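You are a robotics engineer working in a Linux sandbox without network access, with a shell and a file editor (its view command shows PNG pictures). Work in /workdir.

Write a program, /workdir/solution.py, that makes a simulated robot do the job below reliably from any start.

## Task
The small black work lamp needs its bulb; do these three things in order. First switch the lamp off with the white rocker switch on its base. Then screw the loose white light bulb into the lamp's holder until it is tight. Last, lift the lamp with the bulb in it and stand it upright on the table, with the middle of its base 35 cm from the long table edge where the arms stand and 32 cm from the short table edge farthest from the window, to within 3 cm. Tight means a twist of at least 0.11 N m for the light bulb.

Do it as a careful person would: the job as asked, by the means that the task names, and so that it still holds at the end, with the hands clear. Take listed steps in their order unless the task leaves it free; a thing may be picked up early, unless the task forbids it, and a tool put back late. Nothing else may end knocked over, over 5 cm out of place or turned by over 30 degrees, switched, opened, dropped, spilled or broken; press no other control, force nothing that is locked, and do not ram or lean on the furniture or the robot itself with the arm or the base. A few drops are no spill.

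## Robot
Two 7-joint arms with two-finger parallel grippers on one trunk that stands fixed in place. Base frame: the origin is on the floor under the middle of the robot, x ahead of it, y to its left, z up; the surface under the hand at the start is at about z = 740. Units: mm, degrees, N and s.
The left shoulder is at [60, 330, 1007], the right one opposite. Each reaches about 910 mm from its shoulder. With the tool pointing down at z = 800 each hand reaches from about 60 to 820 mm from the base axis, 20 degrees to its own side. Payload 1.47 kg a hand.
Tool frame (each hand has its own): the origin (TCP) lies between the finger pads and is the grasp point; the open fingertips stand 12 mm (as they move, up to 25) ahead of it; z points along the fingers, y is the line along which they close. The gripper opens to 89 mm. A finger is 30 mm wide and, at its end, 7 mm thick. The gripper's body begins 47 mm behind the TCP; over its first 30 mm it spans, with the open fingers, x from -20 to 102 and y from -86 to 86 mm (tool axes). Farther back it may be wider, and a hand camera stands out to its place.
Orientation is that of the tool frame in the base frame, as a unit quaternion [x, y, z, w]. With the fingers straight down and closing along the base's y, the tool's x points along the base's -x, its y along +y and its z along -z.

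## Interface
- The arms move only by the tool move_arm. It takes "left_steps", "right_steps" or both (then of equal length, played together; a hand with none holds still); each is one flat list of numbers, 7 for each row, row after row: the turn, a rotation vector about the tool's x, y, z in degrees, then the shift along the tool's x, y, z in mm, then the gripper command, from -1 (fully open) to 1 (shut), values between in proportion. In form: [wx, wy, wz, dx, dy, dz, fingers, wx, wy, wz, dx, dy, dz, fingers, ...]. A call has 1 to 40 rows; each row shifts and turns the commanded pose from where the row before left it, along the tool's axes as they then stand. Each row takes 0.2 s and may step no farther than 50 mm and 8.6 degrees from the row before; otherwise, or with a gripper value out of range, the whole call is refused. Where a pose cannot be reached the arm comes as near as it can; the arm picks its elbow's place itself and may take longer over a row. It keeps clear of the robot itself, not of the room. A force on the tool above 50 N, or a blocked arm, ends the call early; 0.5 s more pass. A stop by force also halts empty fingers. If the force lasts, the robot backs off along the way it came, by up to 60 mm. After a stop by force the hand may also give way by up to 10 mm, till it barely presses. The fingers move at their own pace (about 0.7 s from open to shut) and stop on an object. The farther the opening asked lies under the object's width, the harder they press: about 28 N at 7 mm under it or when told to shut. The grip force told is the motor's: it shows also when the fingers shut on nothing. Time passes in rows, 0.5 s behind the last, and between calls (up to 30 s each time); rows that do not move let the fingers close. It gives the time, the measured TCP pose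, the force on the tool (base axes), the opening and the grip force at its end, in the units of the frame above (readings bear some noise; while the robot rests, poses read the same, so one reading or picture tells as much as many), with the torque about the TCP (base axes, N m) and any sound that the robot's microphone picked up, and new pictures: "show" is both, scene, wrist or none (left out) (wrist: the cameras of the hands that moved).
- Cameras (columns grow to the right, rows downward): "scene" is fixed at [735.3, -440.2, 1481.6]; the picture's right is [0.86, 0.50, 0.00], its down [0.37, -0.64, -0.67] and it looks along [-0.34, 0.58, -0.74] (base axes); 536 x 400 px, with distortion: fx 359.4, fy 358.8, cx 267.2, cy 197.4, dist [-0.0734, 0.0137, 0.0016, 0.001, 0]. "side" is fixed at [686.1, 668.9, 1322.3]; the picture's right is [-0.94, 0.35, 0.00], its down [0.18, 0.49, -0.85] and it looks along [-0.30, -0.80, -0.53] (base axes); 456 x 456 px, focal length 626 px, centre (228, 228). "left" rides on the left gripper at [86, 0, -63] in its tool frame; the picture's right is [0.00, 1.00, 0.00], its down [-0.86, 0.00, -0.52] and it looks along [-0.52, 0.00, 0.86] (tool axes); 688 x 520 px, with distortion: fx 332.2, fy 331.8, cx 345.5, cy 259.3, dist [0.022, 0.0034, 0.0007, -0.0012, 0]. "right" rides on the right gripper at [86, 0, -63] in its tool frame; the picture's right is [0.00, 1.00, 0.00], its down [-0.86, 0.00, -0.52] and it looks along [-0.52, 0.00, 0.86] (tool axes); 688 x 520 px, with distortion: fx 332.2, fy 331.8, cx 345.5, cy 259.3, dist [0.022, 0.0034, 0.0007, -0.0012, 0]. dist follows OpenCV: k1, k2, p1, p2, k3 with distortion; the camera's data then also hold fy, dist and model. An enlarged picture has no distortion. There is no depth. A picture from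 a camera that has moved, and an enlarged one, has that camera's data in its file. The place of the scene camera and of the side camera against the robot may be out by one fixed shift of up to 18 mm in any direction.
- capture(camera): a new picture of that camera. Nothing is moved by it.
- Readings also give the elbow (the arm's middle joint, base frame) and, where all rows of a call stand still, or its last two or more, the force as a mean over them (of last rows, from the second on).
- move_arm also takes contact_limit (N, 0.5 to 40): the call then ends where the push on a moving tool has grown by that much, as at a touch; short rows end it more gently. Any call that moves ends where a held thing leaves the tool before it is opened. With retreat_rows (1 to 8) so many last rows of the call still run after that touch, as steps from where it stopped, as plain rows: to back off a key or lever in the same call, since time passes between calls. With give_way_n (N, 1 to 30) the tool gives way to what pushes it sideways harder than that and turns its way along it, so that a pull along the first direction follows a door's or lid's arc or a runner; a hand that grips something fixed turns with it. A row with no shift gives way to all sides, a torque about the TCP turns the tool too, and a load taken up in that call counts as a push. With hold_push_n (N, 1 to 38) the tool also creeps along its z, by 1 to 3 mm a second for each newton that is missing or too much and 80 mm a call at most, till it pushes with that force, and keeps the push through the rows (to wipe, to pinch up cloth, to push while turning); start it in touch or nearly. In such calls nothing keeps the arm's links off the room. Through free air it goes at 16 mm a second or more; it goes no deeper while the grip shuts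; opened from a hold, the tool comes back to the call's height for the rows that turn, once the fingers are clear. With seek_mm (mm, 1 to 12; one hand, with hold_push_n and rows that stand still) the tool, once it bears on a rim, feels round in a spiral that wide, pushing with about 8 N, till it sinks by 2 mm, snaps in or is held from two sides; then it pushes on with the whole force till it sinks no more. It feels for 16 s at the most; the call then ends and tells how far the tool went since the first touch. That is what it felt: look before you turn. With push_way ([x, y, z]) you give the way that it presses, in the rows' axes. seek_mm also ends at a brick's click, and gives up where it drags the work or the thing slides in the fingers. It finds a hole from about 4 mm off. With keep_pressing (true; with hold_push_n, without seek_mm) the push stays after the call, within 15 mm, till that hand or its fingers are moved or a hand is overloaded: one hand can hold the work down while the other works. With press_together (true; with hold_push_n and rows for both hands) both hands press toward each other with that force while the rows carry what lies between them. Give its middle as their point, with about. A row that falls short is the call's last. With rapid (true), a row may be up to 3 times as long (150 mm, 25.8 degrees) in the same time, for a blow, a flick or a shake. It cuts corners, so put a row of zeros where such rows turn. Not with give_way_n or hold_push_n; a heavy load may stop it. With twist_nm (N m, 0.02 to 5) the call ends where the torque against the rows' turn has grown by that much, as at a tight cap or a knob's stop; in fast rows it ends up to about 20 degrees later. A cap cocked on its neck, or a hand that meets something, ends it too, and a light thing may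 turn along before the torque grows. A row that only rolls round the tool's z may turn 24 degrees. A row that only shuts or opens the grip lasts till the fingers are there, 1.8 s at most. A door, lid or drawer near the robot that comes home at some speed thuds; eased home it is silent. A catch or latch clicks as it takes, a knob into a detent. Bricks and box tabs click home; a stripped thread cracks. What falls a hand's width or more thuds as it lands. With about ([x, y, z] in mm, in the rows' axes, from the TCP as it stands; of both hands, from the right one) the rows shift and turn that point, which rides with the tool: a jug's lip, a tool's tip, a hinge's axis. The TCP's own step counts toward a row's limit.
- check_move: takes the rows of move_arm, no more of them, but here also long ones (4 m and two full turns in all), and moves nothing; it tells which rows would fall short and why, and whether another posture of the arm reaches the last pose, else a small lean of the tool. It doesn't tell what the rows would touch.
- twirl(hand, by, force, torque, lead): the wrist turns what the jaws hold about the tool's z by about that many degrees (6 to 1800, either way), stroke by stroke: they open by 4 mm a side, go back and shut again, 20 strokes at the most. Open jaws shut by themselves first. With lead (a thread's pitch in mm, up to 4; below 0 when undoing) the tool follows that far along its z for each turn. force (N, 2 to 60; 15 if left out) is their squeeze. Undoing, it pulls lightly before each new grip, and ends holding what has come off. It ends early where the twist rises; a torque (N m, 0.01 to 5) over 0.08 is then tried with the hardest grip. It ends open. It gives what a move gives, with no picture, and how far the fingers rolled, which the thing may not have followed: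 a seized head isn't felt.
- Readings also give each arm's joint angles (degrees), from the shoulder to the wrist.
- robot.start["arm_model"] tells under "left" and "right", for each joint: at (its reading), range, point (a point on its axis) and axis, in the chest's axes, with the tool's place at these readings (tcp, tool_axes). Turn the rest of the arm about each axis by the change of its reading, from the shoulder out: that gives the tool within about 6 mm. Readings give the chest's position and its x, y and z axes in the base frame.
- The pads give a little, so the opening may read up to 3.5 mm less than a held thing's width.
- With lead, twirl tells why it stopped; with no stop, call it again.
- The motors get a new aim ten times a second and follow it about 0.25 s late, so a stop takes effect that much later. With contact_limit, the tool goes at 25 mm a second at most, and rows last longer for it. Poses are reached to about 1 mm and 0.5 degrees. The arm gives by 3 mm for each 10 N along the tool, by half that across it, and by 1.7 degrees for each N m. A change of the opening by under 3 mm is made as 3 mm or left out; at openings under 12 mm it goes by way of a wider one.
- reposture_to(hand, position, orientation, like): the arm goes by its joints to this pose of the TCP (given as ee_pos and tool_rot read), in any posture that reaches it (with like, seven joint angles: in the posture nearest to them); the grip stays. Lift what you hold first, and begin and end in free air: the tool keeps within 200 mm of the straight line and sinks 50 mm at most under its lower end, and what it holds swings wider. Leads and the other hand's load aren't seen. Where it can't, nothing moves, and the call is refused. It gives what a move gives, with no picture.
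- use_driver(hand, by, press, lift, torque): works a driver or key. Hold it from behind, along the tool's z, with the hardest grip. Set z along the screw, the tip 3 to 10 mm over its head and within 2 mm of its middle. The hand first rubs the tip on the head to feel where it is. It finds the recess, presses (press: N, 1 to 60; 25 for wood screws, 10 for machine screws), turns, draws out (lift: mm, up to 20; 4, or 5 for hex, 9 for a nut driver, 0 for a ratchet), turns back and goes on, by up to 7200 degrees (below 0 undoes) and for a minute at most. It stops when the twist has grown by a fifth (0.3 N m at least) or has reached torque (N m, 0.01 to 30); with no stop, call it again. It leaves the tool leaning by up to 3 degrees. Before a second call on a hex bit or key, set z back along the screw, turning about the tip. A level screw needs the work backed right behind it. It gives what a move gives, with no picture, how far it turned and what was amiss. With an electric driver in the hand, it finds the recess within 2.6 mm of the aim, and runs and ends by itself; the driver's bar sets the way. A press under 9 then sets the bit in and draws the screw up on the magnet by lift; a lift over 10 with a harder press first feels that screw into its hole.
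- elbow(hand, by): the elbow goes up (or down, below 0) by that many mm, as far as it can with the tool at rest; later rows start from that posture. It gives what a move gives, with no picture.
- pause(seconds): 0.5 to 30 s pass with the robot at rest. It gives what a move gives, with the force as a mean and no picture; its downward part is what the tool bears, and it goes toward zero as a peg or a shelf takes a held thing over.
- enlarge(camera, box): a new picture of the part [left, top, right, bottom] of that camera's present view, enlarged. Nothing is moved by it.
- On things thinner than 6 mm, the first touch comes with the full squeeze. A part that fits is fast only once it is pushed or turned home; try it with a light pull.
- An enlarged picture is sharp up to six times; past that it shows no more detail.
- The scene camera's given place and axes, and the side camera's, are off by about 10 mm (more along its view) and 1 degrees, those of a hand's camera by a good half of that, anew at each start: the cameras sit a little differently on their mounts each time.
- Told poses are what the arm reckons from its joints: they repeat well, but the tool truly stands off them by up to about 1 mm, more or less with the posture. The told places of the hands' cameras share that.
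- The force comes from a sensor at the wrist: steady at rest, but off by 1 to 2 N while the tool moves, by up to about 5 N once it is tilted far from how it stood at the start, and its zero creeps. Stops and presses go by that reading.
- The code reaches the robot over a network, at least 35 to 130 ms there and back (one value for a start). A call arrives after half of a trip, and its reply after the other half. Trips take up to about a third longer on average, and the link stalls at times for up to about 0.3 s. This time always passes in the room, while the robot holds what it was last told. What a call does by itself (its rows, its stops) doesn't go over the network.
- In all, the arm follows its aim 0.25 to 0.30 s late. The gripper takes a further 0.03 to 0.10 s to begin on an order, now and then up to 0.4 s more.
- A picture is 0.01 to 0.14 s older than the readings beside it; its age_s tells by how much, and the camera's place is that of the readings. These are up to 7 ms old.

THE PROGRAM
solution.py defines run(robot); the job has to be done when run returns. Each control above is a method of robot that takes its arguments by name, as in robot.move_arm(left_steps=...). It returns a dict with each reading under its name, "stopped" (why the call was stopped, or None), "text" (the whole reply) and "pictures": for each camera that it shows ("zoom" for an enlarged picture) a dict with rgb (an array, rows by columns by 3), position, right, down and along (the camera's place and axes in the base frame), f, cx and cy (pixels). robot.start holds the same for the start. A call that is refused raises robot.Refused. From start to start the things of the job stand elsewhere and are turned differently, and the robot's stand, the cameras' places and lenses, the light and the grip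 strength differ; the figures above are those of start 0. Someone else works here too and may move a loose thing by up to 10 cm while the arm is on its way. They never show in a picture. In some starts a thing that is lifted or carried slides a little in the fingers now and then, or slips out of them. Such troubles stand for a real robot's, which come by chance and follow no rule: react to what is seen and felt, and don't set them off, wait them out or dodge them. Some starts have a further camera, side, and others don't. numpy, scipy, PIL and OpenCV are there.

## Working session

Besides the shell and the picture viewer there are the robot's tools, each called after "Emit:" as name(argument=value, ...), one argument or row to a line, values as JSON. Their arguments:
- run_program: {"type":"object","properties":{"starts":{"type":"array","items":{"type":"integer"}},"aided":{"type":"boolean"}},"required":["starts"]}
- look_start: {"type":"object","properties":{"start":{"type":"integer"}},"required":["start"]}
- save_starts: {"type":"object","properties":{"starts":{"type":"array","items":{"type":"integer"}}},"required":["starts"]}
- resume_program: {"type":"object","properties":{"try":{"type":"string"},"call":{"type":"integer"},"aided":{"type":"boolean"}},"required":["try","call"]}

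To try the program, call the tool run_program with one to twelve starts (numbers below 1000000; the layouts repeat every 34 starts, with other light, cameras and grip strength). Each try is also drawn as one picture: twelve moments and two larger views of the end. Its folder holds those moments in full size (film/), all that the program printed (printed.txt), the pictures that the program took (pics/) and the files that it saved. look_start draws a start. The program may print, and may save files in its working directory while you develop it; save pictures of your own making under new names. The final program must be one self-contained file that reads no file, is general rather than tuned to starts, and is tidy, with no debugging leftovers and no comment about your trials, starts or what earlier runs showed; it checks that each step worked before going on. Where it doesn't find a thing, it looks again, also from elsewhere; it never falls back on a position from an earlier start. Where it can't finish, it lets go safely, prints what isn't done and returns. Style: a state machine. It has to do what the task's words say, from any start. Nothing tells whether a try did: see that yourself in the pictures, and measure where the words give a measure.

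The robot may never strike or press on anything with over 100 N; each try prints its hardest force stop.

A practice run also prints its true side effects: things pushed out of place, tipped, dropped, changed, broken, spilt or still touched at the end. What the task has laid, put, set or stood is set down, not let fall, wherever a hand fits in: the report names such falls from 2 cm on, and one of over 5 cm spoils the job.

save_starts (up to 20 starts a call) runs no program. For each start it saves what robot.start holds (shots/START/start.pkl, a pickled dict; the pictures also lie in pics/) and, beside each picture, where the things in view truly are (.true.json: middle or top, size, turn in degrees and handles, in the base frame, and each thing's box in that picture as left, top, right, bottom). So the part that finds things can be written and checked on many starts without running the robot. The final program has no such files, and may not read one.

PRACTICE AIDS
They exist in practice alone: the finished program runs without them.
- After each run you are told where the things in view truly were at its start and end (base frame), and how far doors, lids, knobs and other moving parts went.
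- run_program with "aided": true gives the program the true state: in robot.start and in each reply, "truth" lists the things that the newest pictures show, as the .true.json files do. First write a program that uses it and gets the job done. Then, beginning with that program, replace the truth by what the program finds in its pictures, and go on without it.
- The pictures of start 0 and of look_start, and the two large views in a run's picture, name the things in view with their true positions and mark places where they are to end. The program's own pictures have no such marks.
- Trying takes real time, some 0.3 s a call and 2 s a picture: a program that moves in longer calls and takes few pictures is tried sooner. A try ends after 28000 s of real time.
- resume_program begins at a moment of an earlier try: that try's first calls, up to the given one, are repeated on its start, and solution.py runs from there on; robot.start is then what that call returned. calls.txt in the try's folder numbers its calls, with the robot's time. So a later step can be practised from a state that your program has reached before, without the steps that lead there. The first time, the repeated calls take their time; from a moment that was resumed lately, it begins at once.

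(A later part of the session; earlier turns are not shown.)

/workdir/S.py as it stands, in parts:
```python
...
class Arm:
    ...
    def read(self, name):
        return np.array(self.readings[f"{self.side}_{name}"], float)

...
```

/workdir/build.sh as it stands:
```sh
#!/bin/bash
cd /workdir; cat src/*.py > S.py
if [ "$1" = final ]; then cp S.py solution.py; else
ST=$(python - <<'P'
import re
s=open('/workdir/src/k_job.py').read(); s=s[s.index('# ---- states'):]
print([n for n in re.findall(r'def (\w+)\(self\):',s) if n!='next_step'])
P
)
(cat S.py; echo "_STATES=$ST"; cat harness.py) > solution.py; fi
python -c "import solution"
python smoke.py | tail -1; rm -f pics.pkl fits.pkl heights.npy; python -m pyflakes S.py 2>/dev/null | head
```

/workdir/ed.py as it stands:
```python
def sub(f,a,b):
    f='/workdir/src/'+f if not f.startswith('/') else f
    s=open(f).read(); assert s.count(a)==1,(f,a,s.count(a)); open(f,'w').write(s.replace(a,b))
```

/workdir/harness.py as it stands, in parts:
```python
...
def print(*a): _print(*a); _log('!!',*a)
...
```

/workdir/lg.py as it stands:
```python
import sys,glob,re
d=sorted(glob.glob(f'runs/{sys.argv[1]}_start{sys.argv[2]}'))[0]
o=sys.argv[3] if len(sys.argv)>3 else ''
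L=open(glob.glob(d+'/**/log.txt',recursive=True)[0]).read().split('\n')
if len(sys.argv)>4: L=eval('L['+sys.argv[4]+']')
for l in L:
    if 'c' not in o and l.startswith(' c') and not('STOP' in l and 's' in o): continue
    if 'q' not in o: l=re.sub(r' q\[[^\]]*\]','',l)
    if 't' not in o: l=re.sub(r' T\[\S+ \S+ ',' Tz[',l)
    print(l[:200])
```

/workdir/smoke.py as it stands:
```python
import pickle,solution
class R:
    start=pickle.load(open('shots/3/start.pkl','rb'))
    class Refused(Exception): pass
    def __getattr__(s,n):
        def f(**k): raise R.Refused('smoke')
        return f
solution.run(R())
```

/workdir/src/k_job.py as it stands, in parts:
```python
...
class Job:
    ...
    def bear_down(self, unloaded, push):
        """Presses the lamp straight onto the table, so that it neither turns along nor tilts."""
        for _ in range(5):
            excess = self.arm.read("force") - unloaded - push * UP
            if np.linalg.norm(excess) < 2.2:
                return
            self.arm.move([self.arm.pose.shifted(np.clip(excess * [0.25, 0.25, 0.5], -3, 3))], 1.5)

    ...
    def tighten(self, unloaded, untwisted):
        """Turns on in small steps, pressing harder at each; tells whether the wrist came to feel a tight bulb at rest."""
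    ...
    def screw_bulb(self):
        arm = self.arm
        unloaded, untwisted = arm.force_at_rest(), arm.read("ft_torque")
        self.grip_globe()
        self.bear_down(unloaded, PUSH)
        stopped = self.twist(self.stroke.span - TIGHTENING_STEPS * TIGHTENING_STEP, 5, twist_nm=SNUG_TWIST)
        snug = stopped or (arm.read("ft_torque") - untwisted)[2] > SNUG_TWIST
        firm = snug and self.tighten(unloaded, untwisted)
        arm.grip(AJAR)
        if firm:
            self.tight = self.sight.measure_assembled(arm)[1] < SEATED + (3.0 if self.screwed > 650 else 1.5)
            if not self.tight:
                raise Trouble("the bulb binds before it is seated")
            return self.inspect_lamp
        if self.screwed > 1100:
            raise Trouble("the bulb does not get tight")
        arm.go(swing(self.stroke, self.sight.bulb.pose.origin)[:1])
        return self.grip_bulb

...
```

```bash
cd /workdir; python dg.py 032; python lg.py 032 295157 csq > /tmp/l.txt; n=$(grep -n "did not get there" /tmp/l.txt | head -1 | cut -d: -f1); sed -n "$((n-30)),$((n+8))p" /tmp/l.txt | grep -v "TRUTH" | cut -c1-170; grep -A8 "== reach_bulb" /tmp/l.txt | grep option; echo; python lg.py 032 376695 cs > /tmp/l.txt; n=$(grep -n "slid in the" /tmp/l.txt | head -1 | cut -d: -f1); sed -n "$((n-8)),$((n+6))p" /tmp/l.txt | cut -c1-150
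```

```text
032 141803(L23) str12/712 rel713.0 H153.5 walk0/0.0 tilt0 unw -171 car8 rock -1.31 0.23 0.40 0.44 0.28 like .90 .20 .96 .79 low finB0.28 lifL0.64 F13
      !! home left
032 228771(L19) str8/724 rel710.0 H153.5 walk5/-15.0 tilt1 unw -176 car6 rock -1.04 0.28 0.32 0.23 like .90 .28 .98 .80 low finB0.38 griB0.68 F13
      !! awkward left [25 42 17 67 -21 90 -27]
032 233421(L11) str7/732 rel712.0 H154.1 walk10/-19.0 tilt1 unw -166 car4 rock -1.36 0.28 0.44 0.31 like .86 .23 .98 .97 low finB0.19 carL0.65 F11
      !! home right
      !! awkward left [16 42 18 68 -21 90 -25]
032 281536(L16) str6/722 rel718.0 H153.5 walk3/-4.0 tilt1 unw -170 car7 rock -1.11 0.25 0.28 0.32 0.22 like .93 .25 .98 .80 low finB0.37 carL0.61 F12
032 295157(L3) str5/714 rel711.0 H153.9 walk2/-2.0 tilt0 unw -42 -40 car4 rock -0.44 0.27 1.20 0.19 0.23 like .86 .35 .94 .80 low finB0.2 carL0.71 F19
      !! awkward left [14 43 24 68 -28 89 -30]
      !! awkward left [15 45 23 64 -25 92 -22]
      !! screw_bulb: the left hand did not get there (out of reach)
      !! awkward left [18 44 19 66 -25 89 -33]
032 376695(L9) str12/710 rel710.0 H154.0 walk1/-2.0 tilt1 unw -113 car5 rock -0.54 0.33 0.42 0.46 0.26 like .79 .16 .96 .68 low carL0.34 finB0.38 F10
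      !! carry_lamp: the lamp slid in the fingers
032 903892(L2) str8/723 rel711.0 H153.5 walk3/-13.0 tilt1 unw 137 car5 rock -0.64 0.39 0.40 0.30 like .90 .18 .95 .79 low finB0.2 lifL0.7 F10
      !! no way out left
032 930023(L21) str12/714 rel714.0 H154.2 walk1/0.0 tilt1 unw -188 car8 rock -1.04 0.29 0.28 0.42 0.13 like .89 .25 .97 .77 low finB0.36 carL0.65 F12
      !! awkward left [41 56 19 63 -65 94 -55]
 c113 pause l n0 t226 [599.1 88.5 897.0] F[-0.3 -0.2 0.2] Tz[-0.040] w71.5 q[20 54 26 51 -36 105 -30] 
 c114 move_ l n1 t228 [599.1 88.4 897.2] F[0.1 -0.7 0.6] Tz[-0.030] w53.2 q[20 54 26 51 -36 105 -30] 
 c115 move_ l n3 t229 [599.2 88.5 897.2] F[0.8 -0.4 5.4] Tz[-0.020] w53.2 q[20 54 26 51 -36 105 -30] 
 c116 move_ l n2 t230 [599.3 88.5 897.1] F[-0.1 0.0 8.9] Tz[-0.050] w53.2 q[20 54 26 50 -36 105 -30] 
 c117 move_ l n24 twist=0.11 t236 [600.0 88.8 896.2] F[-1.4 1.2 6.9] Tz[0.080] w53.2 q[-22 21 48 120 -58 25 -121] 
 c118 move_ l n1 t237 [599.9 88.9 896.1] F[-1.2 1.4 8.1] Tz[0.070] w53.2 q[-22 21 48 120 -58 25 -121] 
 c119 move_ l n2 t238 [600.0 88.9 896.1] F[-1.5 1.3 7.8] Tz[0.050] w53.2 q[-24 21 49 120 -57 24 -124] 
 c120 move_ l n2 t239 [599.9 88.9 896.1] F[-1.8 1.4 10.0] Tz[0.050] w53.2 q[-24 21 49 120 -57 24 -124] 
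 c121 move_ l n1 t239 [600.0 88.9 896.1] F[-2.7 2.0 11.7] Tz[0.040] w53.2 q[-24 21 49 120 -57 24 -124] 
 c122 move_ l n1 t240 [599.9 89.0 896.1] F[0.3 0.0 9.0] Tz[0.050] w53.2 q[-24 21 49 121 -57 24 -124] 
 c123 move_ l n2 t241 [599.9 89.0 896.1] F[0.8 0.2 8.9] Tz[0.050] w53.2 q[-25 22 50 121 -57 22 -127] 
 c124 move_ l n2 t242 [599.9 89.0 896.1] F[-0.9 1.0 12.7] Tz[0.080] w53.2 q[-25 22 50 121 -57 22 -127] 
 c125 move_ l n2 t243 [600.0 89.1 896.0] F[-0.9 0.4 12.1] Tz[0.040] w53.2 q[-27 22 51 121 -56 21 -131] 
 c126 move_ l n2 t244 [600.0 89.0 896.0] F[-0.7 0.9 12.0] Tz[0.050] w53.2 q[-28 23 52 122 -55 20 -134] 
 c127 move_ l n2 t245 [600.0 89.0 896.0] F[-1.3 1.6 14.4] Tz[0.040] w53.2 q[-28 23 52 122 -56 20 -134] 
 c128 move_ l n1 t246 [600.0 89.0 896.0] F[-0.2 0.7 15.1] Tz[0.050] w53.2 q[-28 23 52 122 -56 20 -134] 
 c129 move_ l n2 t247 [600.0 89.1 896.0] F[0.0 1.0 15.3] Tz[0.050] w53.2 q[-30 24 54 122 -55 19 -138] 
 c130 move_ l n2 t248 [600.0 89.1 895.9] F[-0.1 0.3 15.3] Tz[0.060] w53.2 q[-32 25 55 122 -54 19 -142] 
 c131 move_ l n1 t249 [600.0 89.1 895.9] F[-0.8 1.0 17.2] Tz[0.050] w53.2 q[-32 25 55 122 -54 19 -142] 
 c132 move_ l n2 t250 [600.0 89.1 895.9] F[-0.9 0.8 17.3] Tz[0.050] w53.2 q[-34 26 57 122 -53 19 -145] 
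 c133 move_ l n1 t250 [600.1 89.0 895.9] F[-1.7 1.7 19.3] Tz[0.040] w53.2 q[-33 26 57 122 -54 19 -145] 
 c134 move_ l n1 t251 [600.0 89.1 895.9] F[0.2 0.2 18.5] Tz[0.040] w53.2 q[-34 26 57 122 -54 18 -145] 
 c135 move_ l n2 t252 [600.0 89.1 895.9] F[0.1 -0.3 17.8] Tz[0.060] w53.2 q[-35 27 58 122 -53 19 -148] 
 c136 move_ l n1 t254 [599.9 89.2 895.8] F[-0.1 -0.2 0.3] Tz[0.030] w71.5 q[-35 27 58 122 -53 19 -148] 
 c137 move_ l n18 t258 [596.5 90.6 884.0] F[-0.4 -0.1 0.3] Tz[-0.050] w71.5 q[20 54 24 54 -34 103 -30] 
!! screw_bulb: the left hand did not get there (out of reach)
== recover cpu46 mem335
 c138 move_ l n7 t261 [443.3 159.3 1050.8] F[-0.7 -0.2 0.6] Tz[-0.070] w71.5 q[5 10 32 93 -21 105 -32] 
 c139 move_ l n9 t263 [465.2 438.2 1051.9] F[-0.1 -0.4 0.1] Tz[-0.040] w71.5 q[-16 9 12 93 -18 104 -35] 
== survey cpu46 mem335
 c140 move_ l n19 t268 [289.6 199.5 1073.9] F[-0.2 0.3 0.4] Tz[0.000] w88.8 q[19 -38 6 132 5 91 -157] 
  option left lean5 side360 cam180 None gaps [214 150 322] cpu47
 c142 move_ r n2 t270 [465.9 -438.6 1050.2] F[0.8 0.1 0.0] Tz[0.010] w71.5 q[7 -28 -22 134 -4 53 160] 
 c143 repos r n0 t277 [425.3 -123.2 1050.3] F[0.1 0.0 0.1] Tz[0.010] w71.5 q[32 -8 -4 111 2 81 -152] 

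  TRUTH light bulb [635.0, 22.0, 911.0] yaw -103.0 tilt 1
  fit LAMP [635.1 20.0 784.2] ax[-0.2 0.5] sup0.71/136 pic 41
== carry_lamp cpu53 mem342
 c223 move_ r n8 conta=3.50 t363 [618.4 8.5 867.9] F[-1.0 -1.1 -6.3] Tz[0.130] w39.6 STOP stopped in row 8 (right hand): the force on the tool changed
  TRUTH work lamp [625.0, 8.0, 805.0] yaw -19.0 tilt 0
  TRUTH light bulb [625.0, 8.0, 883.0] yaw -99.0 tilt 0
  fit LAMP [625.5 7.1 770.5] ax[-1.2 -0.2] sup0.41/138 pic 42
  fit LAMP [619.6 5.6 773.0] ax[5.0 1.4] sup0.34/168 pic 42
!! carry_lamp: the lamp slid in the fingers
== recover cpu57 mem342
== set_lamp_down cpu57 mem342
 c225 move_ r n25 conta=10.00 t370 [617.6 9.1 853.7] F[-1.3 -1.0 -4.5] Tz[0.130] w39.6 STOP stopped in row 12 (right hand): the force on the tool chan
  TRUTH work lamp [624.0, 9.0, 791.0] yaw -19.0 tilt 1
  TRUTH light bulb [625.0, 9.0, 868.0] yaw -99.0 tilt 1
 c226 move_ r n1 t370 [617.9 8.9 854.0] F[-0.6 -0.8 -0.3] Tz[0.100] w54.0 
```

```bash
cd /workdir && python - <<'E'
import glob,re,numpy as np
R=[]
for d in sorted(glob.glob('runs/02[2-9]*')+glob.glob('runs/03*')):
    try: L=open(d+'/log.txt').read().split('\n')
    except: continue
    st=None;prev=None
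    for l in L:
        if l.startswith('=='): st=l.split()[1]; prev=None
        m=re.match(r' c\d+ move_ (\w) n(\d+) .*?t(\d+) \[([^\]]*)\] F\[([^\]]*)\].* w([\d.]+) q\[([^\]]*)\]',l)
        if m and st=='screw_bulb':
            p=np.array(m[4].split(),float);q=np.array(m[7].split(),float);w=float(m[6])
            if prev and w>65 and prev[2]>65 and int(m[2])>5: R.append((round(float(np.linalg.norm(p-prev[0])),1),(p-prev[0]).round(1).tolist(),int(m[2]),int(m[3])-prev[3],m[1],prev[1].astype(int).tolist(),q.astype(int).tolist(),d[5:]))
            prev=(p,q,w,int(m[3]))
R.sort(reverse=True)
print(len(R),np.percentile([r[0] for r in R],[50,90,95,99]))
for r in R[:16]: print(*r)
E
python lg.py 032 295157 csq | grep -B1 -A3 " n18 " | grep -v TRUTH | cut -c1-150 | head -40
```

```text
516 [5.5   7.3   7.8   8.585]
12.4 [-3.4, 1.4, -11.8] 18 4 l [-35, 27, 58, 122, -53, 19, -148] [20, 54, 24, 54, -34, 103, -30] 032_start295157
9.6 [-3.2, 0.2, -9.0] 18 5 l [-38, 24, 59, 126, -50, 16, -152] [18, 49, 24, 62, -34, 100, -28] 029_start779449
8.9 [-1.3, 0.3, -8.8] 18 4 l [-40, 25, 61, 126, -51, 17, -151] [18, 50, 26, 61, -34, 101, -29] 029_start779449
8.8 [-1.2, 6.1, -6.2] 8 3 l [-4, 31, 37, 104, -55, 30, -122] [21, 42, 24, 77, -49, 72, -72] 026_start20001
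8.7 [-3.0, -2.3, -7.8] 8 2 r [43, 39, -10, 78, -16, 59, -97] [22, 30, 9, 97, -14, 35, -160] 025_start6006
8.6 [-0.9, -4.6, -7.2] 6 2 r [38, 43, -11, 72, -12, 56, -114] [24, 36, 3, 86, -11, 40, -156] 031_start733239
8.5 [-1.2, 7.5, -3.8] 15 4 l [-24, 16, 49, 126, -55, 22, -121] [16, 46, 27, 67, -34, 98, -27] 026_start8014
8.4 [-2.7, -3.9, -6.9] 8 3 r [44, 39, -13, 78, -14, 59, -99] [24, 30, 6, 96, -12, 36, -162] 027_start10223
8.3 [-2.5, -4.3, -6.7] 12 3 r [54, 39, -18, 77, -8, 73, -68] [34, 20, 2, 111, -13, 31, -153] 032_start228771
8.3 [-3.5, -1.8, -7.3] 6 2 r [35, 38, -12, 81, -12, 51, -118] [20, 32, 3, 93, -9, 37, -162] 027_start10228
8.2 [-1.6, -2.0, -7.8] 8 3 r [47, 39, -16, 78, -11, 59, -100] [28, 29, 4, 97, -10, 35, -162] 024_start6006
8.1 [-1.9, -3.2, -7.2] 6 2 r [35, 38, -13, 81, -11, 51, -118] [20, 32, 2, 93, -8, 36, -162] 027_start10228
8.0 [-0.9, -1.9, -7.7] 6 2 r [45, 36, -11, 84, -15, 50, -114] [29, 31, 4, 95, -11, 36, -159] 024_start5010
8.0 [-1.6, -2.1, -7.6] 6 2 r [45, 40, -18, 83, -19, 41, -116] [21, 34, 5, 95, -13, 23, -164] 027_start10213
8.0 [-2.3, -1.2, -7.6] 6 2 r [44, 40, -18, 83, -19, 40, -115] [21, 34, 5, 95, -15, 22, -164] 025_start1101
7.9 [-0.4, -1.9, -7.7] 6 2 r [44, 39, -18, 84, -20, 40, -114] [21, 34, 5, 95, -16, 22, -162] 027_start10213
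  fit BULB [600.4 -48.3 817.7] ax[0.2 0.4] sup0.94/120 pic 19
 c54 move_ r n18 conta=12.00 t112 [600.2 -48.5 817.8] F[0.4 0.2 0.4] Tz[0.020] w72.0 q[27 28 -1 110 26 28 124] 
 c55 move_ r n1 t114 [600.5 -48.6 818.3] F[0.4 0.5 2.7] Tz[0.020] w53.5 q[26 28 -1 110 26 27 123] 
 c56 move_ r n7 t116 [600.5 -48.3 944.6] F[0.4 0.1 -0.5] Tz[0.030] w53.5 q[29 17 -5 104 19 44 133] 
--
 c136 move_ l n1 t254 [599.9 89.2 895.8] F[-0.1 -0.2 0.3] Tz[0.030] w71.5 q[-35 27 58 122 -53 19 -148] 
 c137 move_ l n18 t258 [596.5 90.6 884.0] F[-0.4 -0.1 0.3] Tz[-0.050] w71.5 q[20 54 24 54 -34 103 -30] 
!! screw_bulb: the left hand did not get there (out of reach)
== recover cpu46 mem335
 c138 move_ l n7 t261 [443.3 159.3 1050.8] F[-0.7 -0.2 0.6] Tz[-0.070] w71.5 q[5 10 32 93 -21 105 -32] 
--
  obs lamp [601.1 89.3 740.0] mount [-1.7 -1.6 -6.0]
 c172 move_ l n18 conta=12.00 t342 [585.7 32.1 908.0] F[-0.1 0.1 0.3] Tz[-0.010] w88.8 q[28 31 6 84 -12 68 -67] 
  option left lean9 side255 cam255 None gaps [115 31 154] cpu60
  fit LAMP [600.2 88.8 739.7] ax[-0.1 -0.1] sup0.86/168 pic 42
  obs lamp [600.8 89.0 740.0] mount [-1.5 -1.6 -6.0]
```

```bash
cd /workdir && python lg.py 032 295157 cs > /tmp/l.txt; n=$(grep -n "== reach_bulb" /tmp/l.txt | head -1 | cut -d: -f1); sed -n "$((n)),$((n+70))p" /tmp/l.txt | grep -v -E "fit |TRUTH work" | cut -c1-120
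```

```text
== reach_bulb cpu38 mem335
 c67 move_ r n10 t134 [391.8 -73.5 1050.2] F[0.2 0.1 0.4] Tz[0.020] w72.0 
 c68 move_ r n13 t137 [466.4 -439.0 1048.6] F[0.4 0.4 0.1] Tz[0.010] w71.5 
 c69 move_ l n2 t138 [465.7 438.6 1049.8] F[-0.1 0.0 0.3] Tz[0.000] w88.8 
 c70 repos l n0 t142 [443.8 157.7 1050.7] F[0.0 -0.1 0.0] Tz[-0.010] w88.8 
 c71 move_ l n6 t144 [599.3 88.7 959.1] F[0.1 0.1 -0.1] Tz[-0.010] w72.0 
 c72 move_ l n13 conta=12.00 t147 [599.5 88.6 899.8] F[-0.1 0.0 0.3] Tz[-0.010] w72.0 
!! awkward left [14 43 24 68 -28 89 -30]
 c73 move_ l n8 t150 [443.5 158.9 1050.4] F[0.2 0.0 -0.2] Tz[-0.010] w72.0 
 c74 repos l n0 t151 [443.9 158.5 1050.2] F[0.6 0.0 0.1] Tz[0.020] w72.0 
 c75 move_ l n6 t153 [598.9 87.8 959.6] F[-0.2 0.1 -0.4] Tz[-0.020] w72.0 
 c76 move_ l n13 conta=12.00 t156 [598.8 89.0 898.8] F[-0.2 0.1 -0.6] Tz[-0.010] w72.0 
!! awkward left [15 45 23 64 -25 92 -22]
 c77 move_ l n8 t160 [444.3 158.6 1050.7] F[-0.4 0.0 0.2] Tz[-0.030] w72.0 
 c78 repos l n0 t162 [443.4 158.1 1050.3] F[0.1 -0.1 0.0] Tz[-0.020] w72.0 
 c79 move_ l n4 t164 [551.6 148.3 972.5] F[-0.2 -0.3 -0.1] Tz[-0.040] w72.0 
 c80 move_ l n25 conta=12.00 t169 [599.2 89.4 900.3] F[-0.1 -0.2 0.2] Tz[-0.030] w72.0 
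  option left lean30 side290 cam290 [30 290 140] gaps [87 10 136] cpu41
== grip_bulb cpu41 mem335
  height 159.1
 c82 move_ l n1 t171 [599.3 88.7 899.3] F[-0.4 -0.1 0.2] Tz[-0.040] w72.0 
== screw_bulb cpu42 mem335
 c83 pause l n0 t172 [599.4 88.7 899.5] F[-0.2 0.1 0.3] Tz[-0.030] w72.0 
 c84 move_ l n1 t173 [598.9 88.3 899.6] F[-1.1 0.2 0.2] Tz[-0.030] w53.2 
 c85 move_ l n3 t175 [598.9 88.3 899.6] F[-1.9 0.5 5.4] Tz[-0.050] w53.2 
 c86 move_ l n2 t176 [598.8 88.3 899.6] F[0.1 -0.3 8.1] Tz[-0.020] w53.2 
 c87 move_ l n24 twist=0.11 t181 [598.4 88.4 898.8] F[-2.3 0.6 6.7] Tz[0.010] w53.2 
  TRUTH light bulb [599.0, 89.0, 874.0] yaw 150.0 tilt 0
 c88 move_ l n1 t182 [598.3 88.4 898.6] F[-0.3 0.0 0.1] Tz[0.030] w71.5 
 c89 move_ l n15 t186 [599.2 88.3 895.0] F[-0.1 0.2 0.1] Tz[-0.010] w71.5 
  screwed 120
== grip_bulb cpu42 mem335
  height 158.7
 c91 move_ l n1 t188 [599.3 88.6 898.7] F[-0.2 -0.1 0.2] Tz[-0.040] w71.5 
== screw_bulb cpu43 mem335
 c92 pause l n0 t189 [599.3 88.7 898.6] F[-0.1 -0.2 0.3] Tz[-0.030] w71.5 
 c93 move_ l n1 t191 [599.5 88.8 898.8] F[-1.8 -1.5 0.6] Tz[-0.040] w53.5 
 c94 move_ l n3 t192 [599.2 88.5 898.7] F[-2.4 -0.5 5.5] Tz[-0.050] w53.5 
 c95 move_ l n2 t193 [599.2 88.5 898.7] F[-3.4 0.3 8.8] Tz[-0.040] w53.5 
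 c96 move_ l n1 t194 [599.1 88.5 898.7] F[0.4 -0.9 7.6] Tz[-0.060] w53.5 
 c97 move_ l n24 twist=0.11 t199 [599.0 88.4 897.7] F[-0.1 -1.0 6.2] Tz[0.040] w53.5 
  TRUTH light bulb [599.0, 89.0, 873.0] yaw 30.0 tilt 0
 c98 move_ l n1 t201 [599.0 88.5 897.6] F[-0.2 0.0 0.3] Tz[0.020] w72.0 
 c99 move_ l n15 t204 [597.8 88.2 894.7] F[-0.2 0.0 0.1] Tz[-0.030] w72.0 
  screwed 240
== grip_bulb cpu43 mem335
  height 157.4
 c101 move_ l n1 t206 [599.4 88.4 898.1] F[-0.2 -0.2 0.1] Tz[-0.030] w72.0 
== screw_bulb cpu45 mem335
 c102 pause l n0 t207 [599.5 88.4 897.8] F[-0.3 -0.2 0.1] Tz[-0.040] w72.0 
 c103 move_ l n1 t209 [599.3 88.3 897.9] F[-0.6 -0.2 0.2] Tz[-0.050] w53.2 
 c104 move_ l n3 t210 [599.3 88.2 897.9] F[-1.3 0.5 5.7] Tz[-0.030] w53.2 
 c105 move_ l n2 t211 [599.4 88.2 897.9] F[-2.6 0.8 8.8] Tz[-0.070] w53.2 
 c106 move_ l n1 t212 [599.3 88.3 897.9] F[-0.4 -0.5 8.1] Tz[-0.060] w53.2 
 c107 move_ l n24 twist=0.11 t217 [599.0 88.3 896.7] F[-0.7 0.2 6.6] Tz[0.040] w53.2 
  TRUTH light bulb [599.0, 89.0, 871.0] yaw -90.0 tilt 0
 c108 move_ l n1 t219 [599.1 88.3 896.7] F[-0.1 -0.1 0.4] Tz[0.020] w71.5 
 c109 move_ l n16 t223 [597.6 87.7 893.4] F[-0.1 -0.5 0.1] Tz[-0.030] w71.5 
  screwed 360
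== grip_bulb cpu45 mem335
  height 156.4
 c111 move_ l n1 t225 [600.3 89.7 895.4] F[-0.2 0.0 0.2] Tz[-0.030] w71.5 
 c112 move_ l n1 t225 [599.1 88.5 896.8] F[-0.1 -0.1 0.1] Tz[-0.030] w71.5 
```

```bash
cd /workdir && python - <<'E'
from ed import sub
sub('k_job.py','''        firm = snug and self.tighten(unloaded, untwisted)
''','''        firm = snug and self.tighten(unloaded, untwisted)
        self.bear_down(unloaded, 0.0)
''')
E
./build.sh
```

```text
Not done: switching the lamp off, screwing the bulb in, standing the lamp at its place.
```

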